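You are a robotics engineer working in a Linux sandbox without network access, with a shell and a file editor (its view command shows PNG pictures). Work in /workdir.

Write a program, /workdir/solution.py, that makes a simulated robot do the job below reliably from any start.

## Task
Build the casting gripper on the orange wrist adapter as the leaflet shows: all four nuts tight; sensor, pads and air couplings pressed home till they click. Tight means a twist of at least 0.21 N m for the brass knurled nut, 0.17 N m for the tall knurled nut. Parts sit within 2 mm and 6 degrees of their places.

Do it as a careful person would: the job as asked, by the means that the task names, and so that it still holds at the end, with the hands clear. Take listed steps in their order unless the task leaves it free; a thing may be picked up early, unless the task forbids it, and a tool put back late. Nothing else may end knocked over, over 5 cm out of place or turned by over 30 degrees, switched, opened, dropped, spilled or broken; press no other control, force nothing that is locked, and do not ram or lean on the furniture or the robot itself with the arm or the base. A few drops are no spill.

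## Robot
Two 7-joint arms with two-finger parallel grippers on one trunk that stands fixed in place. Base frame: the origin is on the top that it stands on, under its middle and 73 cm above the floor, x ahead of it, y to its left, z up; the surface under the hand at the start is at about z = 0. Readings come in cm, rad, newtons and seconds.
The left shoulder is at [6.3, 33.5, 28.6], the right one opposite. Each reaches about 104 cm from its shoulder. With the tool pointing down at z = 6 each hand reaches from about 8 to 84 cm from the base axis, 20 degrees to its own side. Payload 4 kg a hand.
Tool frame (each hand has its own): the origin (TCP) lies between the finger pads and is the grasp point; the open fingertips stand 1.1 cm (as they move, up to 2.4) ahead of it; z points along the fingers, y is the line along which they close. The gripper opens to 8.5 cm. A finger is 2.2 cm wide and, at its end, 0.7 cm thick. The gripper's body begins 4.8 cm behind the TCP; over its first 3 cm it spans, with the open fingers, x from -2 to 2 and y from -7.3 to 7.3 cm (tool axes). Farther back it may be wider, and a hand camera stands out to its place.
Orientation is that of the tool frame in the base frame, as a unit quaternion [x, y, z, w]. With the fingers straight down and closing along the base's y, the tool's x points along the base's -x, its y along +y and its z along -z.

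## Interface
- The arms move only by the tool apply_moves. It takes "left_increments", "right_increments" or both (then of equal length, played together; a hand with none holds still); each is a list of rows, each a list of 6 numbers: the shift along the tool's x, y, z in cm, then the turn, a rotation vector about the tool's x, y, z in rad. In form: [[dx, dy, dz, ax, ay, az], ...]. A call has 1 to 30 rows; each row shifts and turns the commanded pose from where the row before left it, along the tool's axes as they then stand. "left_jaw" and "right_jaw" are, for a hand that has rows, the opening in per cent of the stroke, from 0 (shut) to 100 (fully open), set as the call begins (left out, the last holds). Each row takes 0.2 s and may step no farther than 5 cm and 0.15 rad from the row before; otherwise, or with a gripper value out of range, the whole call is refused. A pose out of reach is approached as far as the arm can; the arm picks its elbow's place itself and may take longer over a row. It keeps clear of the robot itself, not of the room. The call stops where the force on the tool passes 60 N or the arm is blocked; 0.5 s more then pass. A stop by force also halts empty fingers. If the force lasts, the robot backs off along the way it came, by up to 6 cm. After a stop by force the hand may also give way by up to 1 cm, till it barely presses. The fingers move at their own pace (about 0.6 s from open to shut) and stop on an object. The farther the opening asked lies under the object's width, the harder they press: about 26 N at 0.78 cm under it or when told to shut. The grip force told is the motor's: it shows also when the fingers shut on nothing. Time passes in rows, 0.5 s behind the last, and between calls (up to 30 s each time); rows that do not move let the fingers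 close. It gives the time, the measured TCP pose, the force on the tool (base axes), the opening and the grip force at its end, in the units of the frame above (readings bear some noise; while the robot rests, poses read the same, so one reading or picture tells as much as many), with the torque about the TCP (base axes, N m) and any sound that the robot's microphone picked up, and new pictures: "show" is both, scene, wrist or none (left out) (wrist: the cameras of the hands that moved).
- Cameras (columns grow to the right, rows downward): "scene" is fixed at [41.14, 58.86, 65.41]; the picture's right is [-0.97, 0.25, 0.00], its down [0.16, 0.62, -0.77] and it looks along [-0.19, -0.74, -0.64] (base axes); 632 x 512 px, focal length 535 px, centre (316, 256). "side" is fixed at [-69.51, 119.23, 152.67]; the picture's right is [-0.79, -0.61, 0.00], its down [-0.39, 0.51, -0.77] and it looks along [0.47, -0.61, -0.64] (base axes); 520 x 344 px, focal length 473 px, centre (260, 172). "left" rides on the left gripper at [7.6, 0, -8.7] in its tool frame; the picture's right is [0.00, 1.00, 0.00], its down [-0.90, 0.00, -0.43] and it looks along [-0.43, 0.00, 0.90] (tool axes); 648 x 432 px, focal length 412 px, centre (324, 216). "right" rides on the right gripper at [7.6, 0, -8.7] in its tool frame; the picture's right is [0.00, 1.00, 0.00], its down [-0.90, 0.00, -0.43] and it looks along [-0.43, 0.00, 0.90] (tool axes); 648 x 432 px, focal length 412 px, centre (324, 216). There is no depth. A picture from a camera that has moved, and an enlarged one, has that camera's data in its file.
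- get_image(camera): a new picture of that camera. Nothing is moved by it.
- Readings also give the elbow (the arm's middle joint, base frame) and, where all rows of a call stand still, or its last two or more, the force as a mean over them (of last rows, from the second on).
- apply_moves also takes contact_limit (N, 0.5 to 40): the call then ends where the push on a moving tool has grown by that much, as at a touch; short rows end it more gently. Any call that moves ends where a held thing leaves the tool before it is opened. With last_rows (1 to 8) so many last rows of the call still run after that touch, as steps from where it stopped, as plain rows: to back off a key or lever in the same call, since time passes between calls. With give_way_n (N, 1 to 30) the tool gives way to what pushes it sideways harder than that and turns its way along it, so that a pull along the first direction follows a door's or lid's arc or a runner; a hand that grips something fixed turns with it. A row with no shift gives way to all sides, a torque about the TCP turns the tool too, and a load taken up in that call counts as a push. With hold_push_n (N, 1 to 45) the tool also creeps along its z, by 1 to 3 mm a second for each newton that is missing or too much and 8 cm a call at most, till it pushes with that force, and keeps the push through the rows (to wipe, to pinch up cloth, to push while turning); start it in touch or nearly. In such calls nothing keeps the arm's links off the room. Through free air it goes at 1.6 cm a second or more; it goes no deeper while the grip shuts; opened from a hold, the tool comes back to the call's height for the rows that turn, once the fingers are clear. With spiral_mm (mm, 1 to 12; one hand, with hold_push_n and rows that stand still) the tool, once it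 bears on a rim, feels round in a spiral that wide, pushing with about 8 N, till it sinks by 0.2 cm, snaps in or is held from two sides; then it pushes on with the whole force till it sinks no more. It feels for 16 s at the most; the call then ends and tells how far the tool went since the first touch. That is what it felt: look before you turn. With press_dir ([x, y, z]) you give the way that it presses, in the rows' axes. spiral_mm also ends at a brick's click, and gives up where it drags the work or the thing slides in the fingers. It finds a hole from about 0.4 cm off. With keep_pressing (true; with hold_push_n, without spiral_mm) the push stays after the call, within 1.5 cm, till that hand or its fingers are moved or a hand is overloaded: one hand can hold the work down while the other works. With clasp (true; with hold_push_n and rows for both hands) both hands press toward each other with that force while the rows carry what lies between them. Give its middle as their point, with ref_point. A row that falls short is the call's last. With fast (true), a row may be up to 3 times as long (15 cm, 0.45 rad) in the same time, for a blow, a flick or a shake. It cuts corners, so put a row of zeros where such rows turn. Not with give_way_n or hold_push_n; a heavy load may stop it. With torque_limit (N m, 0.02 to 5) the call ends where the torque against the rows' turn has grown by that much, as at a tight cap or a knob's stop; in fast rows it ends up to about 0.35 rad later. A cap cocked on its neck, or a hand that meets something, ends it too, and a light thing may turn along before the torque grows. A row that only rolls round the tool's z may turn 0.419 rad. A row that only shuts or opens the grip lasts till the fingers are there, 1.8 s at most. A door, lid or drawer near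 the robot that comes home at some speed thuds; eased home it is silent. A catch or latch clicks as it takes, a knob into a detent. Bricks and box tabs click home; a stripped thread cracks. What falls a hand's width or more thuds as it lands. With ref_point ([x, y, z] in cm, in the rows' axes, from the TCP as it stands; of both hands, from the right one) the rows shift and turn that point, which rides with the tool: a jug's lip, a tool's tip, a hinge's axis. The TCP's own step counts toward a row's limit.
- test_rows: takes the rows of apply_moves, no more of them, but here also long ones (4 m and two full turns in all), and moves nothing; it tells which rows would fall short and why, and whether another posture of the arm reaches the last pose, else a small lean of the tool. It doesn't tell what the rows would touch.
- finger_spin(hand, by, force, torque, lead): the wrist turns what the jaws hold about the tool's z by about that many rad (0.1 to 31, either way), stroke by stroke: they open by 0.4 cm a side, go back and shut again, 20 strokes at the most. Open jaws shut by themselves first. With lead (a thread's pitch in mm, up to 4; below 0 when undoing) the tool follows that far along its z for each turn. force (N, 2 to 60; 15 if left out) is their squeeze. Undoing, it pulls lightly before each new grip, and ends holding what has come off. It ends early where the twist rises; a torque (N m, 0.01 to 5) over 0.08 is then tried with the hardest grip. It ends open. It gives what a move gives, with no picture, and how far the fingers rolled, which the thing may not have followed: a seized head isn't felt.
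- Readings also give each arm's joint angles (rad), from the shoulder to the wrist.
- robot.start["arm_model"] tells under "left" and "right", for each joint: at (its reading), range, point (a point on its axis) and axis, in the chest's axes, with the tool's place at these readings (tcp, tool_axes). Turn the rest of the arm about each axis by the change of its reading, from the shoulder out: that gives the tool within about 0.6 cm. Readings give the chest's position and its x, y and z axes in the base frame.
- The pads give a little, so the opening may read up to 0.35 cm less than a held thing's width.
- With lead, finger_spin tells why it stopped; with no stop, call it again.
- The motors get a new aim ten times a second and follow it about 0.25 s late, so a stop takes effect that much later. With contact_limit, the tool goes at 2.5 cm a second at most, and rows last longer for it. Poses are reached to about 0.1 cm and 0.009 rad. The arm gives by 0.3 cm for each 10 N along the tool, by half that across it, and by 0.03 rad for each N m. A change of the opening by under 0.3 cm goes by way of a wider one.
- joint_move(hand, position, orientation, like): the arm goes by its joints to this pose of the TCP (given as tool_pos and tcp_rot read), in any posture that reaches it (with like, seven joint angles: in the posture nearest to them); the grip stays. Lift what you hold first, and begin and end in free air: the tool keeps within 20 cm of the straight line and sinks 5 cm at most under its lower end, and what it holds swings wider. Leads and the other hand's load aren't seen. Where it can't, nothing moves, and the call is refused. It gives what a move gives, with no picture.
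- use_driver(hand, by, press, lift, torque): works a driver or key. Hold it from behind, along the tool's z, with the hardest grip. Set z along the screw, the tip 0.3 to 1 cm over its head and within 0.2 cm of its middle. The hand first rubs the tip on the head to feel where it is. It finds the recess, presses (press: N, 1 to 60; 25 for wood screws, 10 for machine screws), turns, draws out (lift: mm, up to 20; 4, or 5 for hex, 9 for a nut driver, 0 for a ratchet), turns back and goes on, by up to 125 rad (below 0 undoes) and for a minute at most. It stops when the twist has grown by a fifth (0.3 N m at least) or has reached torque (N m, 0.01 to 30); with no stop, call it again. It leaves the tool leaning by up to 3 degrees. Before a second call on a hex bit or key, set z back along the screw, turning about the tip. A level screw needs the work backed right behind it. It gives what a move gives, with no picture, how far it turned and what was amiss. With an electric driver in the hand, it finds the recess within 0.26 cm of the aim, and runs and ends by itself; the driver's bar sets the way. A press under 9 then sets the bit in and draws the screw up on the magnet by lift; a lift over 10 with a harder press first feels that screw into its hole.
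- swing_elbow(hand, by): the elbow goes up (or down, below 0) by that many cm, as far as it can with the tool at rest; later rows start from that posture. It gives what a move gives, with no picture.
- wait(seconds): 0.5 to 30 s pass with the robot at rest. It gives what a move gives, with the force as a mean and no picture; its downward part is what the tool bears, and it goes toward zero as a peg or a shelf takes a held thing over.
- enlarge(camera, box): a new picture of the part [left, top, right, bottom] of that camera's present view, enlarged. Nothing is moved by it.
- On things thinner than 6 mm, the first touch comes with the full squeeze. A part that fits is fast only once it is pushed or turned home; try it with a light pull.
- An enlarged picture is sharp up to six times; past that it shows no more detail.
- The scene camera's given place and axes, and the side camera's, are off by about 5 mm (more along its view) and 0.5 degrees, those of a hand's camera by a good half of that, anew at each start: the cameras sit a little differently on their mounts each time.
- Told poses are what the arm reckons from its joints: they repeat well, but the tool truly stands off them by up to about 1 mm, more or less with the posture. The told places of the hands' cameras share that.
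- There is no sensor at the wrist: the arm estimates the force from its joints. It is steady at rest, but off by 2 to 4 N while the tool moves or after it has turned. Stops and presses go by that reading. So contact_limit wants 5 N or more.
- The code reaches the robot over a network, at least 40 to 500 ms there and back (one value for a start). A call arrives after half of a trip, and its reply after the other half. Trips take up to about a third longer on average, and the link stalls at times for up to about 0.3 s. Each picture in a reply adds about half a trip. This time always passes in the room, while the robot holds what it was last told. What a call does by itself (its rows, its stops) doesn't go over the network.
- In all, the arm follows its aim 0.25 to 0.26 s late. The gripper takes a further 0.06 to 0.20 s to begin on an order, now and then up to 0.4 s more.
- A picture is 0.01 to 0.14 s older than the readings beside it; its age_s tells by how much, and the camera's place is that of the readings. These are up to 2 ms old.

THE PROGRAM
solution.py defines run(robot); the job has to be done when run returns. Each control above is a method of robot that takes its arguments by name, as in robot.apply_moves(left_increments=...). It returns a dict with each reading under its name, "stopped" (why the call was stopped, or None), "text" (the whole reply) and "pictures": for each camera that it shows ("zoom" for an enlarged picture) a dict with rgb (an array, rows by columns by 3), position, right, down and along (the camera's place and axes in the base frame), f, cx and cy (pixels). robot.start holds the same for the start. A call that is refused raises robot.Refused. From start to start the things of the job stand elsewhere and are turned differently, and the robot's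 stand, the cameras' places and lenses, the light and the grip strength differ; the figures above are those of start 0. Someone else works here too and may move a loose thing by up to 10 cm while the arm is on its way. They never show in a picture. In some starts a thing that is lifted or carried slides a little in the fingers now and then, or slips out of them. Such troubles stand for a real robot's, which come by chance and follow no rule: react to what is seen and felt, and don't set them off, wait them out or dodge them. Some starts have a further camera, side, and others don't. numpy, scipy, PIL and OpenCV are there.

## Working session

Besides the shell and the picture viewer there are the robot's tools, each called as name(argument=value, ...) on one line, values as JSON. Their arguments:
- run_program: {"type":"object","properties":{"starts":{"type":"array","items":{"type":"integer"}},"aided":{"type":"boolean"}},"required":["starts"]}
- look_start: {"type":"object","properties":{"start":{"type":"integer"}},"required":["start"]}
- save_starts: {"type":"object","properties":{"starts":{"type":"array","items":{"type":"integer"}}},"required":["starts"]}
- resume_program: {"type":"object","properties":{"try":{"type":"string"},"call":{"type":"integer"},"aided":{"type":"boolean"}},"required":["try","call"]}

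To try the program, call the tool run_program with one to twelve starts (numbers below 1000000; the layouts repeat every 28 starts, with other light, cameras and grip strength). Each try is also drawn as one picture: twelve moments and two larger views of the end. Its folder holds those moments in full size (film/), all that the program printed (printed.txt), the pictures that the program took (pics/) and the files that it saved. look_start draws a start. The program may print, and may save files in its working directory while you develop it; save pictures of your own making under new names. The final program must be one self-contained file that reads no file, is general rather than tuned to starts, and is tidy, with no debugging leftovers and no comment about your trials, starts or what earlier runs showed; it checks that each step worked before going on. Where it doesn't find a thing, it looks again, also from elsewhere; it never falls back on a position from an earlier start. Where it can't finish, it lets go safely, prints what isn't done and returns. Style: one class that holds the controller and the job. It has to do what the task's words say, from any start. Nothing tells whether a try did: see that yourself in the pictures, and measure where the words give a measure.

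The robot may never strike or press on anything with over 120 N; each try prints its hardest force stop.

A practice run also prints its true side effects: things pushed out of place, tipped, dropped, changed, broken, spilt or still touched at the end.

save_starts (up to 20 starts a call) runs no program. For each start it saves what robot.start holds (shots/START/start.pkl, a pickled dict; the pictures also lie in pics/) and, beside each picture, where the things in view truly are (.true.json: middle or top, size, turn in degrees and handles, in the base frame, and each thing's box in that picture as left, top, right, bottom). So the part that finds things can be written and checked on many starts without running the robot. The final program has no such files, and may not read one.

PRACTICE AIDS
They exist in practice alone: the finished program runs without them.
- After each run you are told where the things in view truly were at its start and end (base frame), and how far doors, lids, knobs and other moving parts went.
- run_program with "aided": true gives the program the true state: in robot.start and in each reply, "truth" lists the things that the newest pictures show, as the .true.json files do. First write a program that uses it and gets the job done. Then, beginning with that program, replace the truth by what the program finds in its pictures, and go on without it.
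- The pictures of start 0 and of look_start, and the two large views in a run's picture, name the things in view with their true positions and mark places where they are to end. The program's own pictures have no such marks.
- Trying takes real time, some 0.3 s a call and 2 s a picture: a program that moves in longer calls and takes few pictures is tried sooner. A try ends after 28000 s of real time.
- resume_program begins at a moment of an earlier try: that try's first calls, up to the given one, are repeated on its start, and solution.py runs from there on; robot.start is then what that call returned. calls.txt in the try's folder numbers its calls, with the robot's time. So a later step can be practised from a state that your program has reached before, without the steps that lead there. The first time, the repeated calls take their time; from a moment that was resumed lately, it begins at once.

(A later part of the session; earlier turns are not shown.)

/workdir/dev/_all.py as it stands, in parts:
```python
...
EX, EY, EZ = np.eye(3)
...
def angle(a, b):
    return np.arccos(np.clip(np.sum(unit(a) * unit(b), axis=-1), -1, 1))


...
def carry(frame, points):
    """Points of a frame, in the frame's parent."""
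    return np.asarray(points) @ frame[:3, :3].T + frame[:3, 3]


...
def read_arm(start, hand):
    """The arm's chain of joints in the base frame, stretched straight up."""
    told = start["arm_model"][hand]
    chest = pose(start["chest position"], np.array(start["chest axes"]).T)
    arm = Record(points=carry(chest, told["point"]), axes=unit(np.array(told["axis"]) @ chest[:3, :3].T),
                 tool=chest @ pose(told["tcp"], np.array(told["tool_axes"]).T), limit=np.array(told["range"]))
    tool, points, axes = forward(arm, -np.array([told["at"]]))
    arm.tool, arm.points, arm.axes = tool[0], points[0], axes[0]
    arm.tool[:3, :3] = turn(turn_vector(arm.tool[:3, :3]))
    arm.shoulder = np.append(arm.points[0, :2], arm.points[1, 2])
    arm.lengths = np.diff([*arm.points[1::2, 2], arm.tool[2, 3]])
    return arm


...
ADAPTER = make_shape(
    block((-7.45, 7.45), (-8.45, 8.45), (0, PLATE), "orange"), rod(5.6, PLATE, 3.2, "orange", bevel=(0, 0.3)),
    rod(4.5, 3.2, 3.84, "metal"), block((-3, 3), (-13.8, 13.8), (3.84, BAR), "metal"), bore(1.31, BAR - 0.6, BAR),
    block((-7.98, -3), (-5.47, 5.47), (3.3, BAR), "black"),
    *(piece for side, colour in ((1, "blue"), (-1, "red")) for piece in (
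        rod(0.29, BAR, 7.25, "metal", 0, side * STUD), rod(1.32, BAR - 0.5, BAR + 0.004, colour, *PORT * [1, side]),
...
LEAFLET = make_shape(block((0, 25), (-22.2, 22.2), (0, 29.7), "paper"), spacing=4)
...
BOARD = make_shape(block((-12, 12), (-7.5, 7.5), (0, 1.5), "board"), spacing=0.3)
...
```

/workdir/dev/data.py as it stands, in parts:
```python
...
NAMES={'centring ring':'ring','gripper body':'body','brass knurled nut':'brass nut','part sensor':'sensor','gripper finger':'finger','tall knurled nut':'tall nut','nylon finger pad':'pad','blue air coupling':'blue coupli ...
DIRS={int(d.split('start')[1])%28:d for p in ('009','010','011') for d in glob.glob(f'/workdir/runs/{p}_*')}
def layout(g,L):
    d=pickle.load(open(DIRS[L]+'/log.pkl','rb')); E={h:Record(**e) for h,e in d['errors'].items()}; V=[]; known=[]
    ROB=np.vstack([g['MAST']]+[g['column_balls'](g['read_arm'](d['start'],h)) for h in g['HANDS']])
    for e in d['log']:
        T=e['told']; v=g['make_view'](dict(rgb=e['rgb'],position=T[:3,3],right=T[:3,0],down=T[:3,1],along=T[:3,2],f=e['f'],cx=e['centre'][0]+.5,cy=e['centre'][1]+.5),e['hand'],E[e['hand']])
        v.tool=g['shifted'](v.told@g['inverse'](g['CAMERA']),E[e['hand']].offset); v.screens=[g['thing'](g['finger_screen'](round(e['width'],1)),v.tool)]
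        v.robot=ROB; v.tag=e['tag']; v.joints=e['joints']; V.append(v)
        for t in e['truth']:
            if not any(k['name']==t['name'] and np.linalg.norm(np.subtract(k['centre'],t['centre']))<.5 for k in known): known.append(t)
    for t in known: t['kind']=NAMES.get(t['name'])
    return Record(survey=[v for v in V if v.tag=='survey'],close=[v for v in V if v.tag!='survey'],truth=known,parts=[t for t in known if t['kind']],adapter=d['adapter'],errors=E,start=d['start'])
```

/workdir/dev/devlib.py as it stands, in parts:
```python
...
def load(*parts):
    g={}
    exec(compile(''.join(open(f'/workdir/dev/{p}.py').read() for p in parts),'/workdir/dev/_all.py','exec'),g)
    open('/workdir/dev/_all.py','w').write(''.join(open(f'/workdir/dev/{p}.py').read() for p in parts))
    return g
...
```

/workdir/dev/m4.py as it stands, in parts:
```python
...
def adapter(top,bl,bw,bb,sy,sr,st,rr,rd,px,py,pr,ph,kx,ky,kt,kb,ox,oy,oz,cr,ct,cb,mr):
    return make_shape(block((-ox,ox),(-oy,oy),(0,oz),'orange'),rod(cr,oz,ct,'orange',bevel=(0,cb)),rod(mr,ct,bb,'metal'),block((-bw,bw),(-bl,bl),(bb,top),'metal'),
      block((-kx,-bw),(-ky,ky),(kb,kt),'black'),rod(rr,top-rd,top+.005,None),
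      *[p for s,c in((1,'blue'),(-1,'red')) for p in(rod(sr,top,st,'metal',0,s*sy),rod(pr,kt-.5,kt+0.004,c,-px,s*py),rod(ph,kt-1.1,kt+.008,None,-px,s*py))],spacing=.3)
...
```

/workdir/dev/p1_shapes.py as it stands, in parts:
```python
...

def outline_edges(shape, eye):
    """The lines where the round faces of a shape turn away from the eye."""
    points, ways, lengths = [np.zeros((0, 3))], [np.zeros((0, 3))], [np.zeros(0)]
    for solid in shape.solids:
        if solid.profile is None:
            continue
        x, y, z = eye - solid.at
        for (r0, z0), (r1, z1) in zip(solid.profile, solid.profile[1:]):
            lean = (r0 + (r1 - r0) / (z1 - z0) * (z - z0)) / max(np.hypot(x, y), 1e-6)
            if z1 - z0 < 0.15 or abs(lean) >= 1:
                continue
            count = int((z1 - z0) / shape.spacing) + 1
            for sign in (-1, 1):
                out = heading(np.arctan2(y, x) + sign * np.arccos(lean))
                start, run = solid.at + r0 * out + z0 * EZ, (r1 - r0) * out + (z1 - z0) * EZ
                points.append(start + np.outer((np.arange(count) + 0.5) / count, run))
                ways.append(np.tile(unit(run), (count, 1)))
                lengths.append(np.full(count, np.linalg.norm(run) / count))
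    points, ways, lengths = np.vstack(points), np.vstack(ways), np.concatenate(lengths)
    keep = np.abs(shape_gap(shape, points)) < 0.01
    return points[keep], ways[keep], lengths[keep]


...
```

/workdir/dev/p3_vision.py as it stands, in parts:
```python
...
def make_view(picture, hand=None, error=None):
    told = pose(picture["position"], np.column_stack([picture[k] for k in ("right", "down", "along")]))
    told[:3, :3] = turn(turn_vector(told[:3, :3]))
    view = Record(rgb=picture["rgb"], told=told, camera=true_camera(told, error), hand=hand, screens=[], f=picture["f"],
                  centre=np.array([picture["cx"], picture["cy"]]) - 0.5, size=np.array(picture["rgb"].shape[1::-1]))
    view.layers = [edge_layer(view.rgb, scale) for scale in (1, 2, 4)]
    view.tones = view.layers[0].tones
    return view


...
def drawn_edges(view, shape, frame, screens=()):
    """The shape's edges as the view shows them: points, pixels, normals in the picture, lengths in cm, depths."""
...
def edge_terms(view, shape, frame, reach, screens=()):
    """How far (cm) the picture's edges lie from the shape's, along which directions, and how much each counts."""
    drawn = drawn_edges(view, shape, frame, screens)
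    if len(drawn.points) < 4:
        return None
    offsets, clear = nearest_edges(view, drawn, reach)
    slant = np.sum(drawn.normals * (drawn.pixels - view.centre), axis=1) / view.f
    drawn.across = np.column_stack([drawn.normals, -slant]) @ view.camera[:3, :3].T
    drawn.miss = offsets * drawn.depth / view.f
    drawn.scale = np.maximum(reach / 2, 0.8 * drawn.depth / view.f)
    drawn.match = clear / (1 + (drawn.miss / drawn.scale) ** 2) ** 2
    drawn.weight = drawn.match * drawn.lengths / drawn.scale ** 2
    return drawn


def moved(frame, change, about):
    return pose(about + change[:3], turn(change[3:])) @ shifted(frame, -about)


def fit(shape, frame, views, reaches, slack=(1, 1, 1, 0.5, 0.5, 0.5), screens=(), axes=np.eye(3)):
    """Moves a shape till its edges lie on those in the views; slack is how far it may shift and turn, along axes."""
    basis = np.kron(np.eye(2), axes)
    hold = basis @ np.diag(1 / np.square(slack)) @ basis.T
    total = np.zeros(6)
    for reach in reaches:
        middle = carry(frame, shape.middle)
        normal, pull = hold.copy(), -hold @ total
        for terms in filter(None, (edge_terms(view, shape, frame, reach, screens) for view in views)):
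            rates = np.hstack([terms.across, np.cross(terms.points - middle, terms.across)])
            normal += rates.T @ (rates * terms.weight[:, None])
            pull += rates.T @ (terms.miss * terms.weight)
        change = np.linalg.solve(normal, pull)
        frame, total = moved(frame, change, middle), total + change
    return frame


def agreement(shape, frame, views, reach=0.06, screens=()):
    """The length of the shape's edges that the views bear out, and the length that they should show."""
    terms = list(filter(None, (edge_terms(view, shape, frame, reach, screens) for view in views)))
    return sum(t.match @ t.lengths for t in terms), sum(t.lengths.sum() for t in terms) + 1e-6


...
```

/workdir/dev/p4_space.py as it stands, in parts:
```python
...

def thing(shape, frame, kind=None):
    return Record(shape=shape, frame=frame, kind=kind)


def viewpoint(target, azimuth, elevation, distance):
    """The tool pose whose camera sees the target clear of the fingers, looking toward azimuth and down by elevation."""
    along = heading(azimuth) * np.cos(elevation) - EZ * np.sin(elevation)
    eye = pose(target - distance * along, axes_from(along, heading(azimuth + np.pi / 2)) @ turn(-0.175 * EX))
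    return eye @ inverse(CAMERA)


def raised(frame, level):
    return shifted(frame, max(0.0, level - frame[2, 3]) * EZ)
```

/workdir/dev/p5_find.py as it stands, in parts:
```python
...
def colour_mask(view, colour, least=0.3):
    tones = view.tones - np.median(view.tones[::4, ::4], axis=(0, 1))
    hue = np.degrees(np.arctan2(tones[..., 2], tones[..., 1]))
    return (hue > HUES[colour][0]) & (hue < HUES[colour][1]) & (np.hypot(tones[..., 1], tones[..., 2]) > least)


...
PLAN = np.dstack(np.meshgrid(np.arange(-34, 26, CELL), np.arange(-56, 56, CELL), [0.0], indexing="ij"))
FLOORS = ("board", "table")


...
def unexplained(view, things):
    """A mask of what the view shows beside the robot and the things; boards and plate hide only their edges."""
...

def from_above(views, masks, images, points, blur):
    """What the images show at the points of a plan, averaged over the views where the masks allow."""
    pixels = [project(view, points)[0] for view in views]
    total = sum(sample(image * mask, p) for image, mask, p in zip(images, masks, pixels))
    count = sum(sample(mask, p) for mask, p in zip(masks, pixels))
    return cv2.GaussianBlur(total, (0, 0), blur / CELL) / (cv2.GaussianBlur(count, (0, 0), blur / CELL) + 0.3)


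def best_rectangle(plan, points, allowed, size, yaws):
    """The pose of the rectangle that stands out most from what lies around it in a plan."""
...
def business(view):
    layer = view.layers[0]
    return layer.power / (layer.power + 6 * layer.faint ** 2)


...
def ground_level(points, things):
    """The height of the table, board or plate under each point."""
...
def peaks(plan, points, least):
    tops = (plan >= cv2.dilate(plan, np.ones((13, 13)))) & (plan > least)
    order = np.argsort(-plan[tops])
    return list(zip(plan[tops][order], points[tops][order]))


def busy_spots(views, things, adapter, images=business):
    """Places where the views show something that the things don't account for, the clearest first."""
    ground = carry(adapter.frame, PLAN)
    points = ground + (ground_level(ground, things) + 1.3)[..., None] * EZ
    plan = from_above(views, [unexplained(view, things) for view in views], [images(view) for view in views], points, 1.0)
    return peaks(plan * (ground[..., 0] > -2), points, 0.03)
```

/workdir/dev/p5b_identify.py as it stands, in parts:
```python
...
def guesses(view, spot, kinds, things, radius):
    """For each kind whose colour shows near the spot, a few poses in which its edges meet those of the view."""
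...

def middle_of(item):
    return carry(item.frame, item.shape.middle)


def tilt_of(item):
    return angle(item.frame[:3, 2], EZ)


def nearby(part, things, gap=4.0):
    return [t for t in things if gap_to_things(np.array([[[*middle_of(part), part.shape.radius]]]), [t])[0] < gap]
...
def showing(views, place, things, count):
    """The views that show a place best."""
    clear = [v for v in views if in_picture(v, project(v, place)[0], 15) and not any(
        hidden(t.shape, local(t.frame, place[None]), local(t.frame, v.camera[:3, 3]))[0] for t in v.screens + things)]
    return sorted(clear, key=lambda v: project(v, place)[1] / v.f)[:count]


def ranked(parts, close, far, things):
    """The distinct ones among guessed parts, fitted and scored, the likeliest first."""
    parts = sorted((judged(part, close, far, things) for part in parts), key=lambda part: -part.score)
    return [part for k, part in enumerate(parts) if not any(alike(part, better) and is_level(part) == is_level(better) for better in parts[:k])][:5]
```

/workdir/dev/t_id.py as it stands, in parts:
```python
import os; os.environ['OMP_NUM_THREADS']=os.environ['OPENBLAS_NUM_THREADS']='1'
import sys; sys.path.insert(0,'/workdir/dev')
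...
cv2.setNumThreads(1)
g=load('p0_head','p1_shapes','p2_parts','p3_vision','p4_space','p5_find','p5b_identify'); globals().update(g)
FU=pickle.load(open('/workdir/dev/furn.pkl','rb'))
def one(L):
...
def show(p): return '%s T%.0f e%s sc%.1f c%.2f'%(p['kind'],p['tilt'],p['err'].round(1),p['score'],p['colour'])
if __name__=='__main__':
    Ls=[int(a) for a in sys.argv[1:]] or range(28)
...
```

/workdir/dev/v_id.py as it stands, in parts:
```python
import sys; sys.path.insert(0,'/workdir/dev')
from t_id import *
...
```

View /workdir/start0/pics/000_scene.png

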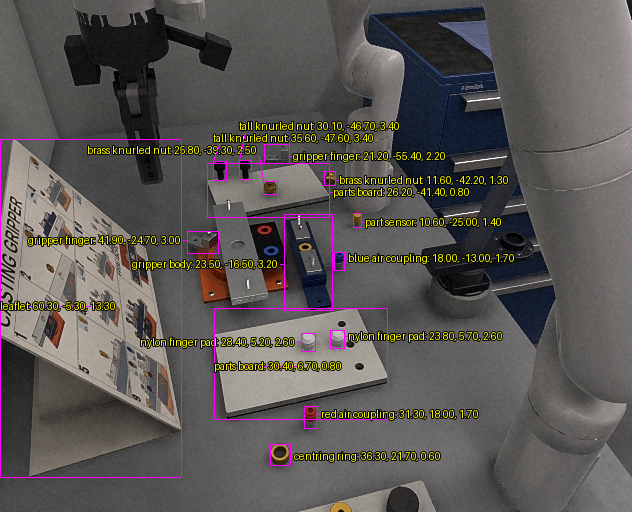

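```bash
cd /workdir/dev; ls /tmp/id.pkl; cat > /tmp/b.py <<'E'
import sys; sys.path.insert(0,'/workdir/dev')
import pickle,numpy as np
from data import *
np.set_printoptions(precision=2,suppress=True,linewidth=170)
for L in (0,7,16):
    d=pickle.load(open(DIRS[L]+'/log.pkl','rb')); known=[]
    for e in d['log']:
        for t in e['truth']:
            if not any(k['name']==t['name'] and np.linalg.norm(np.subtract(k['centre'],t['centre']))<.5 for k in known): known.append(t)
    A=d['adapter'][:3,3]; print(L,A)
    for t in known:
        if t['name'] not in NAMES: print('   ',t['name'],np.array(t['centre'])-A,t['size'],t['yaw'])
print(np.array(d['start']['arm_model']['left']['range']))
E
python3 /tmp/b.py; cat e1.py | sed -n 1,89p
```

```text
/tmp/id.pkl
0 [ 35.88 -17.96   0.  ]
    parts board [-5.48 24.66  0.8 ] [15.0, 24.0, 1.5] -90.0
    knurled pump nut [ 1.42 50.46  2.8 ] [2.5, 2.5, 2.6] 90.0
    knurled pump nut [-4.58 50.46  2.8 ] [2.5, 2.5, 2.6] 90.0
    leaflet [24.42 12.66 13.3 ] [42.0, 19.3, 26.5] -85.0
    parts board [ -9.68 -23.44   0.8 ] [15.0, 24.0, 1.5] -84.0
    valve spring [-12.08  56.46   2.9 ] [1.6, 1.6, 2.8] 90.0
    knurled valve cap [-12.08  50.96   2.8 ] [3.6, 3.6, 2.5] 90.0
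    pump flange [-0.78 58.96  2.4 ] [7.6, 9.5, 1.8] -90.0
    parts board [-2.08 55.96  0.8 ] [16.0, 28.0, 1.5] -90.0
    valve piston [-12.08  61.46   3.6 ] [1.9, 1.9, 4.2] 90.0
    pump rotor [ 7.92 51.96  3.7 ] [4.0, 3.9, 4.4] 90.0
7 [ 35.86 -37.95   0.  ]
    knurled pump nut [ 1.44 50.45  2.8 ] [2.5, 2.5, 2.6] 90.0
    leaflet [23.54  1.65 13.3 ] [42.0, 19.3, 26.5] -94.0
    knurled pump nut [-4.56 50.45  2.8 ] [2.5, 2.5, 2.6] 90.0
    parts board [-2.06 25.45  0.8 ] [15.0, 24.0, 1.5] -90.0
    parts board [ -1.76 -28.65   0.8 ] [15.0, 24.0, 1.5] -92.0
    knurled valve cap [-12.06  50.95   2.8 ] [3.6, 3.6, 2.5] 90.0
    valve piston [-12.06  61.45   3.6 ] [1.9, 1.9, 4.2] 90.0
    pump flange [-0.66 58.95  2.4 ] [7.6, 9.5, 1.8] -90.0
    pump liner [ 7.94 59.95  2.4 ] [5.3, 5.3, 1.8] 90.0
16 [ 30.88 -47.94   0.  ]
    knurled pump nut [ 1.42 50.44  2.8 ] [2.5, 2.5, 2.6] 90.0
    pump rotor [ 7.92 51.94  3.7 ] [4.0, 3.9, 4.4] 90.0
    knurled pump nut [-4.58 50.44  2.8 ] [2.5, 2.5, 2.6] 90.0
    leaflet [25.32  6.04 13.3 ] [42.0, 19.3, 26.5] -93.0
    parts board [-2.08 25.44  0.8 ] [15.0, 24.0, 1.5] -90.0
    parts board [ -2.08 -25.56   0.8 ] [15.0, 24.0, 1.5] -90.0
    knurled valve cap [-12.08  50.94   2.8 ] [3.6, 3.6, 2.5] 90.0
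    valve piston [-12.08  61.44   3.6 ] [1.9, 1.9, 4.2] 90.0
    pump flange [-0.78 58.94  2.4 ] [7.6, 9.5, 1.8] -90.0
    pump liner [ 7.92 59.94  2.4 ] [5.3, 5.3, 1.8] 90.0
[[-3.05  3.05]
 [-2.2   2.2 ]
 [-3.05  3.05]
 [ 0.03  2.53]
 [-3.05  3.05]
 [-2.04  2.04]
 [-3.05  3.05]]

def port_guesses(view):
    hsv=cv2.cvtColor(view.rgb,cv2.COLOR_RGB2HSV).astype(int); H,S,V=hsv.transpose(2,0,1)
    out=[]
    for m in(((H<5)|(H>170))&(S>120)&(V>60),(H>100)&(H<125)&(S>80)&(V>50)):
        n,lab,st,c=cv2.connectedComponentsWithStats(m.astype(np.uint8)); out.append([on_level(view,c[i],BAR) for i in range(1,n) if st[i,4]>40])
    for r in out[0]:
        for b in out[1]:
            if abs(np.linalg.norm(b-r)-6.4)<0.6:
                R=axes_from(EZ,np.cross(b-r,EZ)); yield pose((r+b)/2+R[:,0]*5.63-[0,0,BAR],R)
NAMES={'ring':'centring ring','body':'gripper body','brass nut':'brass knurled nut','sensor':'part sensor','finger':'gripper finger','tall nut':'tall knurled nut','pad':'nylon finger pad','blue coupling':'blue air coupling','red coupling':'red air coupling'}
def truth_pose(kind,t):
    F=pose([t['centre'][0],t['centre'][1],t['foot_top_z'][0]],turn([0,0,np.radians(t['yaw']-90*(kind=='body'))]))
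    return F@pose([-2.9*(kind=='finger'),0,0])
def run(robot):
    import os
    np.set_printoptions(precision=2,suppress=True,linewidth=150); print(os.getcwd())
    x=X(robot); rad=np.radians; rng=np.random.default_rng(int(abs(robot.start['right_tool_pos'][1])*100))
    E={h:Record(mount=np.eye(4),offset=np.zeros(3)) for h in HANDS}
    def scr(h):
        w=x.last[h+'_grip_width']/2
        return [(make_shape(*[block((-1.2,1.2),sorted((s*(w-.05),s*(w+2))),(-5,fingertip(2*w)+.1),'k') for s in(1,-1)],spacing=3),shifted(x.tool(h),E[h].offset))]
    def look(h,name,t=None,z=1): return make_view(x.snap(h,name,t,z),h,E[h],scr(h))
    def say(tag,r,h):
        extra={k:v for k,v in r.items() if k not in x.keys}
        print('   ',tag,'t%.1f'%r['t'],'F',np.array(r[h+'_ft_force']),'T',np.array(r[h+'_torque']),'w',r[h+'_grip_width'],r['stopped'],extra)
    try:
        x.keys=set(robot.start)|{'truth','text','pictures','stopped'}
        x.home('left',pose([35,40,30],down(-1.8)))
        x.home('right',pose([38,-45,28],down(1.2)))
        A=np.array([34.,np.mean([t['centre'][1] for t in x.T['parts board']]),4]); V=[]
        park={'left':pose([35,40,30],down(-1.2)),'right':pose([35,-65,30],down(-1.2))}
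        for h in('right','left'):
            for az,el,d in((1.57,65,26),(3.14,55,26),(-1.57,55,27),(-1.57,88,30)):
                if x.go(h,x.view(A,az,rad(el),d)): V.append(look(h,'cal'))
            x.go(h,park[h])
        F=max((fit(ADAPTER,f,V[:4],[.6,.4,.3],(1,1,1e-3,1e-4,1e-4,.2)) for v in V[:4] for f in port_guesses(v)),key=lambda f:agreement(ADAPTER,f,V[:4],.2)[0])
        F=calibrate(ADAPTER,F,V,E,[.6,.5,.4,.3,.3,.2,.2,.15,.1,.1,.07,.07,.05,.05]); print('adapter',F[:3,3],turn_vector(F[:3,:3])*1000,[(E[h].mount[:3,3],E[h].offset) for h in HANDS])
        flip=turn([0,0,np.pi]); Z=BAR+JAW
        steps=[('ring',0,'left',pose([0,0,BAR-.6]),.66,.6),('body',0,'right',pose([0,0,BAR]),1.4,2.1),
          ('brass nut',0,'right',pose([0,-STUD,BAR+FLANGE]),.85,1.5),('brass nut',1,'right',pose([0,STUD,BAR+FLANGE]),.85,1.5),('sensor',0,'left',pose([0,0,BAR+2.4]),1.5,1.0),
          ('finger',0,'right',pose([0,1.71,Z],turn([0,0,np.pi/2])),1.6,2.2),('finger',1,'right',pose([0,-1.71,Z],turn([0,0,-np.pi/2])),1.6,2.2),
          ('tall nut',0,'right',pose([0,6.41,Z+.8]),2.75,1.4),('tall nut',1,'right',pose([0,-6.41,Z+.8]),2.75,1.4),
          ('pad',0,'left',pose([0,2.61,Z+3.5]),.5,.9),('pad',1,'left',pose([0,-2.61,Z+3.5]),.5,.9),
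          ('blue coupling',0,'left',pose([*PORT,BAR-1]),1.9,1.0),('red coupling',0,'left',pose([*PORT*[1,-1],BAR-1]),1.9,1.0)]
        last=None
        for kind,i,h,seat,tip,depth in steps:
            t=sorted(x.T[NAMES[kind]],key=lambda t:t['centre'][0])[i]; P=truth_pose(kind,t); S=SHAPES[kind]; seat=F@seat
            if last and last!=h: x.go(last,park[last],up=10)
            last=h
            width=4.4 if kind=='body' else 2.4 if kind=='finger' else 2*S.high[0]
            go=lambda T,**k:x.go(h,shifted(T,-E[h].offset),**k)
            def best(frame,yaws,at):
                T=[frame@pose(at,down(y)) for y in yaws]; q,room=postures(x.arm[h],T); k=np.argmax(np.minimum(room,.3)-.05*np.abs(q[:,6])); return T[k],inverse(frame)@T[k]
            at=[.9*(kind=='finger'),0,tip+fingertip(width)]
            yaws={'body':[np.pi/2,-np.pi/2],'finger':[0,np.pi]}.get(kind,np.arange(12)*np.pi/6)
            if kind=='finger':
                yaws=[max(yaws,key=lambda y:-np.abs(postures(x.arm[h],[P@pose(at,down(y)),seat@pose(at,down(y))])[0][:,6]).max())]
            T,G=best(P,yaws,at)
            print(kind,i,h,'t%.1f'%x.last['t'])
            if not go(shifted(T,[0,0,7]),jaw=width+1.6,up=8,dn=8): continue
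            v=look(h,'pick '+kind,carry(P,S.middle),1 if kind=='body' else 2.5); P0=P
            P=fit(S,P,[v],[.3,.2,.15,.1,.07,.05],(.3,.3,.02,1e-3,1e-3,.05)); print('    seen-true',P[:3,3]-P0[:3,3],np.round(agreement(S,P,[v]),1))
            T=P@G; x.lin(h,shifted(T,-E[h].offset)); x.jaw(h,0); G=inverse(P)@shifted(x.tool(h),E[h].offset); G[:3,3]-=G[:3,1]*(G[:3,1]@(G[:3,3]-at))
            if kind not in('body','finger'):
                T,_=best(seat,[0] if 'coupling' in kind else [np.pi/2,-np.pi/2],at); seat=seat@pose(axes=turn([0,0,turn_vector(seat[:3,:3].T@T[:3,:3]@G[:3,:3].T)[2]]))
            if kind=='body' and abs(postures(x.arm[h],[seat@G])[0][0,6])>1.8: seat=seat@pose(axes=flip)
            hover=shifted(seat@G,[0,0,depth+1.0]); go(hover,up=14,dn=7)
            v=look(h,'hover '+kind); v2=look(h,'held '+kind,x.tool(h)[:3,3]-[0,0,2.3],1.2 if kind=='body' else 2.5)
            P=shifted(x.tool(h),E[h].offset)@inverse(G); x.log[-1].update(P=P,E=E[h],F=F,kind=kind)
            P2=fit(S,P,[v2],[.2,.15,.1,.07,.05,.04,.04],(.1,.1,.05,.04,.04,.04)); print('    in hand seen-expected',P2[:3,3]-P[:3,3],turn_vector(P2[:3,:3]@P[:3,:3].T)*57.3,np.round(agreement(S,P2,[v2]),1))
            d=rng.choice([0,0,.1,.2]); off=d*heading(rng.uniform(0,7)); goal=shifted(seat@G,off-E[h].offset)
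            x.lin(h,shifted(goal,[0,0,depth+.4])); 
            gap=lambda:np.round(x.tool(h)[:3,3]-goal[:3,3]+off,2)
            r=x.lin(h,shifted(goal,[0,0,-.3]),step=.3,contact_limit=6); print('    off',off,'after guarded',gap()); say('guard',r,h)
            def press(n,rows=3,**k):
                r=x.last=robot.apply_moves(**{h+'_increments':[STILL]*rows},hold_push_n=n,**k); x.cmd[h]=x.tool(h); say(f'press {n} {k} {gap()}',r,h); return r
            if gap()[2]>depth-.25 or (kind in('body','finger') and gap()[2]>.25): r=press(12,spiral_mm=4); print('      ',r['text'][:r['text'].find('left_tool_pos')].replace('\n',' | ')[:400])
            if 'nut' in kind:
                for k in range(4):
                    r=x.last=robot.finger_spin(hand=h,by=31,force=15,torque=.3,lead=1.0); x.cmd[h]=x.tool(h); say(f'spin {gap()} j7 {x.q(h)[6]}',r,h); print('      ',r['text'][:r['text'].find('left_tool_pos')].replace('\n',' | ')[:400])
                    if r['stopped'] or gap()[2]<-.3 or 'twist' in r['text']: break
            elif kind in('sensor','pad') or 'coupling' in kind:
                for n in(8,14,22,32):
                    r=press(n,6)
                    if 'click' in r['text']: break
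            x.jaw(h,width+1.0); x.lin(h,shifted(x.cmd[h],[0,0,5])); look(h,'after '+kind)
        x.go(last,park[last],up=10)
    finally: x.dump()
```

```bash
cd /workdir/dev; python3 - <<'E'
import re
s=open('p3_vision.py').read()
s=s.replace('''hand=hand, screens=[], f=picture["f"],
                  centre''','''hand=hand, screens=[], f=picture["f"],
                  doubt=0.0, centre''')
s=s.replace('''    drawn = drawn_edges(view, shape, frame, screens)
    if len(drawn.points) < 4:
        return None
''','''    drawn, reach = drawn_edges(view, shape, frame, screens), max(reach, view.doubt)
    if len(drawn.points) < 4:
        return None
''')
a=s.index('def fit('); b=s.index('def agreement')
s=s[:a]+'''def best_motion(items, views, reaches, slack, screens=(), axes=np.eye(3)):
    """The motion that lays the items' edges on those in the views; slack is how far it may shift and turn, along axes."""
    basis = np.kron(np.eye(2), axes)
    hold = basis @ np.diag(1 / np.square(slack)) @ basis.T
    total, motion = np.zeros(6), np.eye(4)
    for reach in reaches:
        now = [thing(item.shape, motion @ item.frame) for item in items]
        middle, normal, pull = middle_of(now[0]), hold.copy(), -hold @ total
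        for view, item in itertools.product(views, now):
            terms = edge_terms(view, item.shape, item.frame, reach, [*screens, *(t for t in now if t is not item)])
            if terms:
                rates = np.hstack([terms.across, np.cross(terms.points - middle, terms.across)])
                normal += rates.T @ (rates * terms.weight[:, None])
                pull += rates.T @ (terms.miss * terms.weight)
        change = np.linalg.solve(normal, pull)
        motion, total = moved(motion, change, middle), total + change
    return motion


def fit(shape, frame, views, reaches, slack, screens=(), axes=np.eye(3)):
    return best_motion([thing(shape, frame)], views, reaches, slack, screens, axes) @ frame


'''+s[b:]
open('p3_vision.py','w').write(s)
s=open('p4_space.py').read()
s=s.replace('''def thing(shape, frame, kind=None):
    return Record(shape=shape, frame=frame, kind=kind)


''','')
open('p4_space.py','w').write(s)
s=open('p5b_identify.py').read()
s=s.replace('''def middle_of(item):
    return carry(item.frame, item.shape.middle)


def tilt_of(item):
    return angle(item.frame[:3, 2], EZ)


''','')
open('p5b_identify.py','w').write(s)
s=open('p1_shapes.py').read()
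s=s.replace('''def outline_edges(shape, eye):''','''def thing(shape, frame, kind=None):
    return Record(shape=shape, frame=frame, kind=kind)


def middle_of(item):
    return carry(item.frame, item.shape.middle)


def tilt_of(item):
    return angle(item.frame[:3, 2], EZ)


def outline_edges(shape, eye):''')
open('p1_shapes.py','w').write(s)
s=open('p5_find.py').read()
s=s.replace('FLOORS = ("board", "table")\n','')
s=s.replace('''def busy_spots(views, things, adapter, images=business):''','''def blueness(view):
    return colour_mask(view, "blue", 0.2).astype(np.float32)


def busy_spots(views, things, adapter, images=business, blur=1.0):''').replace("points, 1.0)\n    return peaks","points, blur)\n    return peaks")
open('p5_find.py','w').write(s)
E
cat > t_body.py <<'E'
import os; os.environ['OMP_NUM_THREADS']=os.environ['OPENBLAS_NUM_THREADS']='1'
import sys; sys.path.insert(0,'/workdir/dev')
from devlib import *
from data import *
from multiprocessing import Pool
cv2.setNumThreads(1)
g=load('p0_head','p1_shapes','p2_parts','p3_vision','p4_space','p5_find','p5b_identify'); globals().update(g)
FU=pickle.load(open('/workdir/dev/furn.pkl','rb'))
def one(L):
    D=layout(g,L); A=thing(ADAPTER,D.adapter); things=[A,thing(BOARD,FU[L][0]),thing(BOARD,FU[L][1]),thing(LEAFLET,FU[L][2])]
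    for v in D.survey: v.doubt=.35
    t=[t for t in D.parts if t['kind']=='body'][0]
    S=busy_spots(D.survey,things,A,blueness,4); st,spot=S[0]
    v=[v for v in D.close if v.tag['name']=='gripper body'][0]; t0=time.time()
    P=ranked(list(guesses(v,spot,['body'],things,4)),[v],showing(D.survey,spot,things,3),things)
    return L,[round(float(s[0]),2) for s in S[:3]],(spot-t['centre']).round(1),t['tilt'],'%.1fs'%(time.time()-t0),[('T%.0f'%np.degrees(tilt_of(p)),(middle_of(p)-t['centre']).round(1),round((np.degrees(np.arctan2(*p.frame[1::-1,1]))-t['yaw']+90)%180-90,1),round(p.score,1),round(p.colour,2)) for p in P[:2]]
if __name__=='__main__':
    for r in Pool(2).map(one,range(28),1): print(*[str(x).replace('np.float64','').replace('array','') for x in r])
E
time python3 t_body.py
```

```text
0 [0.32] [ 2.9 -1.  -1.9] 0 1.6s [('T0', ([ 0.1,  0.1, -0. ]), (-0.1), (128.0), (0.88)), ('T1', ([ 0.1,  0.1, -0. ]), (0.1), (114.8), (0.84))]
1 [0.36, 0.05] [ 2.5  0.3 -1.9] 0 1.5s [('T0', ([-0.,  0.,  0.]), (0.0), (95.4), (0.91)), ('T1', ([-0.,  0., -0.]), (-0.0), (94.5), (0.86))]
2 [0.27, 0.22, 0.04] [ 8.2 -0.1 -1.9] 0 1.3s [('T0', ([ 5.9, -0.1,  0. ]), (0.0), (-0.8), (0.59)), ('T2', ([ 5.8, -0.1,  0. ]), (0.2), (-13.4), (0.5))]
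3 [0.34, 0.05] [ 0.2  0.6 -1.9] 0 1.5s [('T1', ([-0.1,  0.1, -0. ]), (-0.3), (95.7), (0.89)), ('T0', ([-0.1,  0. ,  0. ]), (-0.4), (91.8), (0.86))]
4 [0.35, 0.06] [ 2.2 -0.4 -1.9] 0 1.6s [('T0', ([-0. ,  0.1, -0. ]), (0.1), (114.4), (0.82)), ('T1', ([-0.1, -0. ,  0.3]), (-0.2), (30.3), (0.81))]
5 [0.29, 0.23] [ 3.3  6.9 -1.9] 0 1.7s [('T0', ([2.2, 4.4, 0. ]), (0.4), (-13.1), (0.44)), ('T0', ([2.8, 5.3, 0. ]), (-1.7), (-32.5), (0.39))]
6 [0.29, 0.24, 0.03] [ 7.6  0.2 -1.9] 0 1.6s [('T2', ([ 5.9, -1.2, -0.1]), (-1.9), (-6.5), (0.57)), ('T0', ([ 5.9, -1.2,  0. ]), (-1.6), (-7.6), (0.58))]
7 [0.31, 0.25, 0.06] [ 8.1 -2.  -1.9] 0 1.4s [('T1', ([ 4.2, -1.1,  0. ]), (0.0), (-2.1), (0.54)), ('T0', ([10.2, -2.9,  0. ]), (0.6), (-29.3), (0.47))]
8 [0.31, 0.26] [ 8.  -4.2 -1.9] 0 1.4s [('T5', ([ 8. , -4.9,  0.5]), (2.7), (-28.0), (0.56)), ('T1', ([ 9.7, -3.1,  0.6]), (30.6), (-56.2), (0.34))]
9 [0.33] [ 2.2 -0.3 -1.9] 0 1.9s [('T0', ([-0. , -0. , -0.1]), (0.0), (119.4), (0.84))]
10 [0.32, 0.03] [ 2.1  0.2 -1.9] 0 1.7s [('T0', ([-0.1, -0. , -0.1]), (-0.4), (121.9), (0.84)), ('T0', ([-0., -0., -0.]), (-0.5), (114.3), (0.76))]
11 [0.33] [ 3.   6.2 -1.9] 0 1.3s [('T0', ([ 0.3,  3.5, -0.1]), (0.4), (-12.5), (0.64)), ('T0', ([-0.7,  5.3,  0. ]), (-0.6), (-74.0), (0.37))]
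12 [0.36, 0.04] [ 2.7  0.3 -1.9] 0 1.8s [('T0', ([-0.1,  0.1, -0.1]), (0.2), (110.5), (0.83))]
13 [0.26] [ 7.3  2.1 -1.9] 0 1.6s [('T161', ([5. , 1.9, 2.1]), (2.3), (-18.5), (0.34)), ('T159', ([11.2,  3.3,  1.9]), (-4.5), (-30.3), (0.37))]
14 [0.34, 0.04] [ 0.7  1.1 -1.9] 0 1.7s [('T0', ([-0. , -0.1, -0. ]), (-0.1), (79.9), (0.81)), ('T1', ([-0. , -0.1, -0. ]), (-0.8), (35.7), (0.78))]
15 [0.32] [ 2.5 -0.4 -1.9] 0 1.7s [('T0', ([-0.1,  0.1,  0. ]), (0.3), (125.6), (0.82))]
16 [0.29, 0.03] [ 7.5 -2.9 -1.9] 0 1.8s [('T2', ([ 5.2, -2.3, -0.1]), (1.4), (-20.2), (0.5)), ('T0', ([ 5.3, -2.3,  0. ]), (0.6), (-25.0), (0.48))]
17 [0.34] [ 3.4  0.1 -1.9] 0 1.7s [('T0', ([-0.,  0.,  0.]), (-0.3), (132.6), (0.93)), ('T1', ([ 0.3,  0.1, -0. ]), (4.4), (-14.7), (0.67))]
18 [0.29, 0.28] [-0.8  7.  -1.9] 0 1.6s [('T0', ([-0.1,  2.9,  0. ]), (-0.1), (-3.3), (0.61)), ('T0', ([-0.2,  3.5,  0. ]), (-0.2), (-10.3), (0.58))]
19 [0.28, 0.24] [ 4.4  6.7 -1.9] 0 1.7s [('T2', ([ 2. ,  2.7, -0. ]), (0.6), (1.3), (0.55)), ('T1', ([2.8, 3.7, 0. ]), (-0.2), (-15.0), (0.4))]
20 [0.3, 0.04] [ 7.  -1.3 -1.9] 0 1.7s [('T0', ([ 8.7, -2. ,  0. ]), (0.1), (3.4), (0.64)), ('T0', ([ 5.8, -1.3, -0. ]), (0.2), (2.9), (0.58))]
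21 [0.32, 0.21, 0.04] [ 6.6 -3.5 -1.9] 0 1.7s [('T1', ([ 8. , -5. , -0.1]), (-0.1), (-12.1), (0.59)), ('T0', ([ 5.2, -3.3,  0. ]), (0.5), (-16.0), (0.54))]
22 [0.29, 0.29] [ 0.1  6.6 -1.9] 0 1.9s [('T0', ([-0.1,  1.8,  0. ]), (0.3), (30.0), (0.64)), ('T2', ([-0.1,  4.7, -0. ]), (2.0), (-18.6), (0.41))]
23 [0.29, 0.05] [ 2.5 -0.1 -1.9] 0 1.8s [('T0', ([0.2, 0.1, 0. ]), (0.4), (91.9), (0.94))]
24 [0.34] [ 2.2  0.  -1.9] 0 1.8s [('T1', ([ 0. ,  0.2, -0.1]), (1.3), (85.9), (0.81)), ('T0', ([0. , 0.2, 0. ]), (1.6), (34.5), (0.8))]
25 [0.32, 0.04] [ 0.3 -1.  -1.9] 0 2.0s [('T0', ([0.1, 0.1, 0. ]), (0.2), (97.3), (0.75)), ('T0', ([ 0.1,  0.1, -0. ]), (-0.9), (25.6), (0.81))]
26 [0.32, 0.03] [ 1.2  0.3 -1.9] 0 1.9s [('T0', ([-0.1,  0. , -0.1]), (0.2), (119.5), (0.88)), ('T0', ([-0.,  0., -0.]), (0.2), (111.6), (0.84))]
27 [0.26, 0.25] [ 2.7  8.  -2. ] 3 1.5s [('T0', ([0.5, 9.9, 1.4]), (3.4), (-24.7), (0.53)), ('T162', ([-0. ,  5.2,  1.3]), (5.2), (-25.6), (0.39))]
real	0m37.362s
user	1m11.308s
sys	0m1.256s
```

```bash
cd /workdir/dev; python3 - <<'E'
s=open('p5_find.py').read()
s=s.replace('''def blueness(view):
    return colour_mask(view, "blue", 0.2).astype(np.float32)


def busy_spots(views, things, adapter, images=business, blur=1.0):
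    """Places where the views show something that the things don't account for, the clearest first."""
    ground = carry(adapter.frame, PLAN)
    points = ground + (ground_level(ground, things) + 1.3)[..., None] * EZ
    plan = from_above(views, [unexplained(view, things) for view in views], [images(view) for view in views], points, blur)
    return peaks(plan * (ground[..., 0] > -2), points, 0.03)
''','''def plan_of(views, things, adapter, images, blur):
    """A plan of what the images show just above the ground, beside the things; and the plan's points."""
    ground = carry(adapter.frame, PLAN)
    points = ground + (ground_level(ground, things) + 1.3)[..., None] * EZ
    plan = from_above(views, [unexplained(view, things) for view in views], images, points, blur)
    return plan * (ground[..., 0] > -2), points


def blue_spot(views, things, adapter):
    """The middle of the longest blue thing that isn't among the things, or None."""
    images = [colour_mask(view, "blue", 0.2).astype(np.float32) for view in views]
    frame = best_rectangle(*plan_of(views, things, adapter, images, 0.4), True, (5, 26), np.arange(0, np.pi, 0.07))
    return None if frame is None else frame[:3, 3] + 3 * EZ


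def busy_spots(views, things, adapter):
    """Places where the views show something that the things don't account for, the clearest first."""
    return peaks(*plan_of(views, things, adapter, [business(view) for view in views], 1.0), 0.12)
''')
open('p5_find.py','w').write(s)
s=open('t_body.py').read()
s=s.replace("S=busy_spots(D.survey,things,A,blueness,4); st,spot=S[0]","spot=blue_spot(D.survey,things,A); S=[]")
open('t_body.py','w').write(s)
E
time python3 t_body.py | cut -c1-120
```

```text
0 [] [-0.1  0.1 -0.2] 0 2.1s [('T0', ([ 0.1,  0.1, -0.1]), (-0.0), (134.7), (0.86))]
1 [] [-0.   0.  -0.2] 0 2.3s [('T0', ([-0.,  0.,  0.]), (0.0), (95.4), (0.91)), ('T1', ([-0.,  0., -0.]), (-0.0), (94.6)
2 [] [ 0.5  0.1 -0.2] 0 1.9s [('T0', ([-0.1,  0.1,  0. ]), (-0.1), (125.8), (0.91))]
3 [] [-0.1  0.1 -0.2] 0 2.0s [('T1', ([-0.1,  0. , -0. ]), (-0.3), (112.3), (0.84)), ('T0', ([-0.1,  0. ,  0. ]), (-0.4)
4 [] [-0.3 -0.2 -0.2] 0 1.9s [('T0', ([-0. ,  0.1, -0. ]), (0.1), (114.3), (0.81))]
5 [] [ 0.1  0.2 -0.2] 0 2.0s [('T0', ([ 0.1,  0. , -0. ]), (-0.3), (130.1), (0.83)), ('T0', ([0.1, 0. , 0. ]), (-0.2), (
6 [] [ 0.1 -0.  -0.2] 0 2.0s [('T0', ([-0.,  0.,  0.]), (-0.1), (99.0), (0.86)), ('T0', ([-0.,  0., -0.]), (-0.2), (99.0
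7 [] [ 0.4 -0.  -0.2] 0 2.0s [('T1', ([ 0. ,  0.1, -0.1]), (-0.1), (113.7), (0.89)), ('T0', ([0.1, 0.1, 0. ]), (-0.2), (
8 [] [ 0.5 -0.7 -0.2] 0 2.0s [('T0', ([-0.1, -0.2,  0. ]), (0.1), (64.3), (0.84)), ('T0', ([-0.1, -0.2, -0. ]), (0.2), (
9 [] [-0.3  0.2 -0.2] 0 1.9s [('T0', ([-0. , -0. , -0.1]), (0.0), (136.6), (0.87))]
10 [] [-0.1 -0.1 -0.2] 0 2.1s [('T0', ([-0.1, -0. , -0.1]), (-0.4), (122.0), (0.84)), ('T0', ([-0., -0., -0.]), (-0.5), 
11 [] [ 0.   0.2 -0.2] 0 2.1s [('T0', ([-0. ,  0.1, -0.1]), (0.3), (105.3), (0.86)), ('T0', ([0. , 0.1, 0. ]), (0.3), (1
12 [] [-0.1  0.  -0.2] 0 1.9s [('T0', ([-0.1,  0.1, -0.1]), (0.2), (110.4), (0.88))]
13 [] [ 0.5  0.4 -0.2] 0 1.8s [('T0', ([-0.2,  0.1,  0.1]), (0.2), (94.9), (0.88)), ('T0', ([-0.1, -0.1,  0. ]), (1.6), 
14 [] [-0.1 -0.2 -0.2] 0 1.7s [('T0', ([-0. , -0.1, -0.1]), (-0.0), (80.9), (0.81))]
15 [] [-0.3  0.1 -0.2] 0 1.7s [('T0', ([-0.1,  0.1,  0. ]), (0.3), (98.2), (0.86)), ('T0', ([-0.1,  0.1, -0. ]), (0.5), 
16 [] [ 2.  -0.9 -0.2] 0 1.6s [('T0', ([-0. ,  0. , -0.1]), (0.1), (121.6), (0.85)), ('T0', ([ 0.,  0., -0.]), (0.1), (1
17 [] [-0.1  0.1 -0.2] 0 1.6s [('T0', ([-0. ,  0. , -0.1]), (-0.3), (111.2), (0.91))]
18 [] [-0.3  0.  -0.2] 0 1.6s [('T0', ([-0.1,  0. ,  0. ]), (-0.1), (110.5), (0.85)), ('T0', ([-0.1,  0. ,  0. ]), (-0.2
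19 [] [ 0.1  0.5 -0.2] 0 1.5s [('T0', ([-0.1,  0. , -0.1]), (-0.1), (120.0), (0.83)), ('T0', ([-0.1,  0. , -0.1]), (-0.1
20 [] [ 0.5 -0.1 -0.2] 0 1.6s [('T0', ([-0.1,  0. ,  0. ]), (0.4), (136.8), (0.86)), ('T1', ([-0.1,  0. , -0. ]), (0.2),
21 [] [ 0.1 -0.6 -0.2] 0 1.5s [('T0', ([-0.3, -0.1, -0.1]), (0.6), (133.2), (0.8)), ('T0', ([-0.2, -0.1,  0. ]), (0.7), 
22 [] [-0.2  0.1 -0.2] 0 1.6s [('T0', ([-0.1,  0. , -0.1]), (0.3), (114.3), (0.86))]
23 [] [-0.   0.2 -0.2] 0 1.6s [('T0', ([0.2, 0.1, 0. ]), (0.3), (80.9), (0.93)), ('T0', ([ 0.2,  0.1, -0. ]), (0.4), (79
24 [] [-0.   0.  -0.2] 0 1.7s [('T0', ([ 0. ,  0.2, -0.1]), (0.7), (103.5), (0.83))]
25 [] [ 0.1 -0.2 -0.2] 0 1.6s [('T0', ([0.1, 0.1, 0. ]), (0.1), (99.0), (0.78)), ('T0', ([-0.6,  0.1,  0. ]), (4.9), (-4
26 [] [-0.   0.1 -0.2] 0 1.6s [('T0', ([-0.1,  0. , -0.1]), (0.2), (119.6), (0.88)), ('T0', ([-0.1,  0. , -0.1]), (0.1),
27 [] [-0.3  0.2 -0.3] 3 1.6s [('T2', ([-0.1,  0. , -0.2]), (0.4), (76.9), (0.9)), ('T0', ([0.3, 0.4, 0.7]), (-2.0), (-2
real	0m43.062s
user	1m22.350s
sys	0m1.186s
```

```bash
cd /workdir/dev; cat > /tmp/b.py <<'E'
import sys; sys.path.insert(0,'/workdir/dev')
import pickle,numpy as np
from data import *
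np.set_printoptions(precision=2,suppress=True,linewidth=170)
R=pickle.load(open('/tmp/id.pkl','rb'))
for r in R:
    t=r['truth']
    if not r['second'] and (t['tilt']>0 or t['foot_top_z'][0] not in (0,1.5)): print(r['L'],r['kind'],'T%d'%t['tilt'],t['foot_top_z'],t['centre'][:2],end=' | ')
E
python3 /tmp/b.py
sed -i 's/    t=\[t for t in D.parts if t\[.kind.\]==.body.\]\[0\]/    for v in D.survey: v.doubt=.35\n&/' t_id.py; grep -n doubt t_id.py; cp /tmp/id.pkl id_old.pkl; time python3 t_id.py
```

```text
0 finger T0 [0.8, 5.2] [41.9, -24.7] | 0 brass nut T90 [-0.5, 3.1] [11.6, -42.2] | 1 finger T24 [0.0, 6.4] [19.9, -58.4] | 1 tall nut T80 [-0.9, 3.0] [27.7, -39.5] | 1 pad T90 [-0.4, 2.6] [50.9, -4.0] | 1 red coupling T5 [0.4, 3.9] [34.5, 6.0] | 2 finger T22 [0.0, 5.0] [26.8, -57.4] | 2 finger T22 [0.0, 6.1] [38.4, -80.4] | 3 tall nut T0 [0.8, 4.6] [40.2, -23.0] | 3 finger T12 [0.0, 5.3] [26.5, -21.5] | 4 ring T180 [0.0, 1.3] [20.9, 23.9] | 4 finger T90 [0.0, 2.4] [42.7, -1.1] | 5 pad T0 [0.8, 2.9] [42.4, -50.6] | 5 tall nut T87 [-0.6, 2.9] [21.1, -94.0] | 6 pad T90 [-0.4, 2.6] [24.7, 5.2] | 7 finger T19 [0.0, 6.2] [39.6, -57.2] | 7 finger T90 [0.0, 3.9] [48.2, -73.8] | 8 brass nut T90 [-0.5, 3.1] [34.5, -58.6] | 8 finger T17 [0.0, 5.9] [30.0, -33.1] | 8 blue coupling T87 [-0.4, 2.2] [17.8, 14.6] | 9 finger T9 [0.0, 5.3] [26.2, 5.8] | 10 brass nut T0 [0.8, 2.8] [37.9, -4.4] | 10 finger T14 [0.0, 5.7] [26.1, -12.3] | 12 finger T0 [0.8, 5.2] [30.9, -35.4] | 13 finger T18 [0.0, 6.0] [48.3, -59.6] | 13 finger T17 [0.0, 5.9] [43.2, -48.0] | 13 ring T90 [-0.3, 2.7] [21.8, 4.2] | 14 brass nut T90 [-0.5, 3.1] [18.2, -42.1] | 14 finger T90 [0.0, 3.5] [44.4, -11.3] | 14 pad T90 [-0.4, 2.6] [40.8, 18.1] | 15 pad T86 [-0.4, 2.6] [14.7, -21.2] | 15 pad T180 [0.0, 2.1] [30.7, -40.7]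 | 15 tall nut T80 [-0.9, 3.0] [16.5, -88.2] | 16 brass nut T180 [0.0, 2.0] [19.3, -60.5] | 17 finger T20 [0.0, 6.1] [18.3, -67.4] | 17 tall nut T0 [0.8, 4.6] [42.1, -26.2] | 18 tall nut T180 [0.0, 3.8] [45.9, -70.8] | 19 brass nut T90 [-0.5, 3.1] [19.4, -70.2] | 19 tall nut T80 [-0.9, 3.0] [47.3, -74.8] | 19 tall nut T80 [-0.9, 3.0] [7.5, -79.3] | 20 red coupling T1 [0.5, 3.9] [16.7, -33.9] | 20 brass nut T0 [0.8, 2.8] [42.6, -55.5] | 20 finger T90 [0.0, 2.4] [37.0, -97.9] | 21 brass nut T53 [-0.9, 3.2] [42.5, -53.3] | 22 pad T90 [-0.4, 2.6] [35.4, -12.8] | 22 finger T26 [0.0, 6.7] [29.1, -68.9] | 23 sensor T1 [0.5, 3.3] [30.5, -18.9] | 23 tall nut T80 [-0.9, 3.0] [46.3, -68.6] | 24 tall nut T0 [0.8, 4.6] [25.5, -9.9] | 25 pad T128 [-0.7, 3.0] [22.6, 43.0] | 25 pad T0 [0.8, 2.9] [35.6, 0.4] | 25 finger T74 [0.0, 3.6] [43.6, -23.7] | 26 finger T0 [0.8, 5.2] [36.2, 1.1] | 27 tall nut T0 [0.8, 4.6] [41.9, -36.6] | 27 brass nut T53 [-0.9, 3.2] [12.3, -54.6] | 11:    for v in D.survey: v.doubt=.35
1 15  red coupling 5 -> red coupling T0 e[-0.3  0.2 -0.4] sc7.4 c0.95 | right: []
2 19  finger 22 -> pad T91 e[ 1.5  0.2 -2.4] sc0.8 c0.90 | right: []
3 4  tall nut 0 -> tall nut T15 e[-0.6  0.   0.1] sc6.7 c0.74 | right: tall nut T0 e[-0.1  0.   0. ] sc6.4 c0.66
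15 6  pad 180 -> pad T36 e[-0.1  0.2  0.4] sc3.6 c0.98 | right: []
19 2  red coupling 0 -> red coupling T21 e[-0.4 -0.1 -0.2] sc5.3 c0.77 | right: red coupling T0 e[-0.  -0.1 -0. ] sc4.9 c0.85
20 1  ring 0 -> ring T19 e[-0.  -0.1  0.3] sc15.3 c0.77 | right: ring T0 e[-0.1 -0.2  0. ] sc12.9 c0.81
23 0  sensor 1 -> sensor T0 e[ 0.1  0.2 -0.5] sc7.8 c0.98 | right: sensor T8 e[ 0.1  0.2 -0.2] sc6.6 c0.91
26 4  sensor 0 -> pad T122 e[-0.6  1.9 -0.4] sc1.2 c0.85 | right: []
26 10  brass nut 0 -> brass nut T10 e[ 0.2  0.1 -0. ] sc10.0 c0.92 | right: brass nut T0 e[0.1 0.  0. ] sc9.7 c0.89
377 time 1.4487945869051178
ring 29 score [ 8.84 14.16 22.99] colour [0.73 0.76 0.81] spot [0.57 0.59] margin [0.2 6.3]
brass nut 62 score [ 8.79 10.34 12.58] colour [0.68 0.9  0.94] spot [0.42 0.46] margin [1.3 4.5]
sensor 26 score [ 5.45  9.88 11.37] colour [0.73 0.92 0.96] spot [0.34 0.39] margin [1.4 4.6]
finger 72 score [ 5.7  12.73 21.48] colour [0.75 0.87 0.99] spot [0.23 0.35] margin [ 0.3 10.3]
tall nut 62 score [ 8.01  9.21 11.88] colour [0.44 0.91 0.96] spot [0.34 0.4 ] margin [2.9 4.7]
pad 62 score [ 5.22  9.02 13.87] colour [0.85 0.97 0.99] spot [0.25 0.3 ] margin [0.5 4.5]
blue coupling 29 score [ 4.04  6.82 11.78] colour [0.75 0.82 0.9 ] spot [0.36 0.4 ] margin [0.2 1.4]
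red coupling 26 score [ 7.38  8.1  11.81] colour [0.81 0.87 0.93] spot [0.4  0.44] margin [0.6 2.3]
real	4m56.701s
user	9m7.837s
sys	0m0.947s
```

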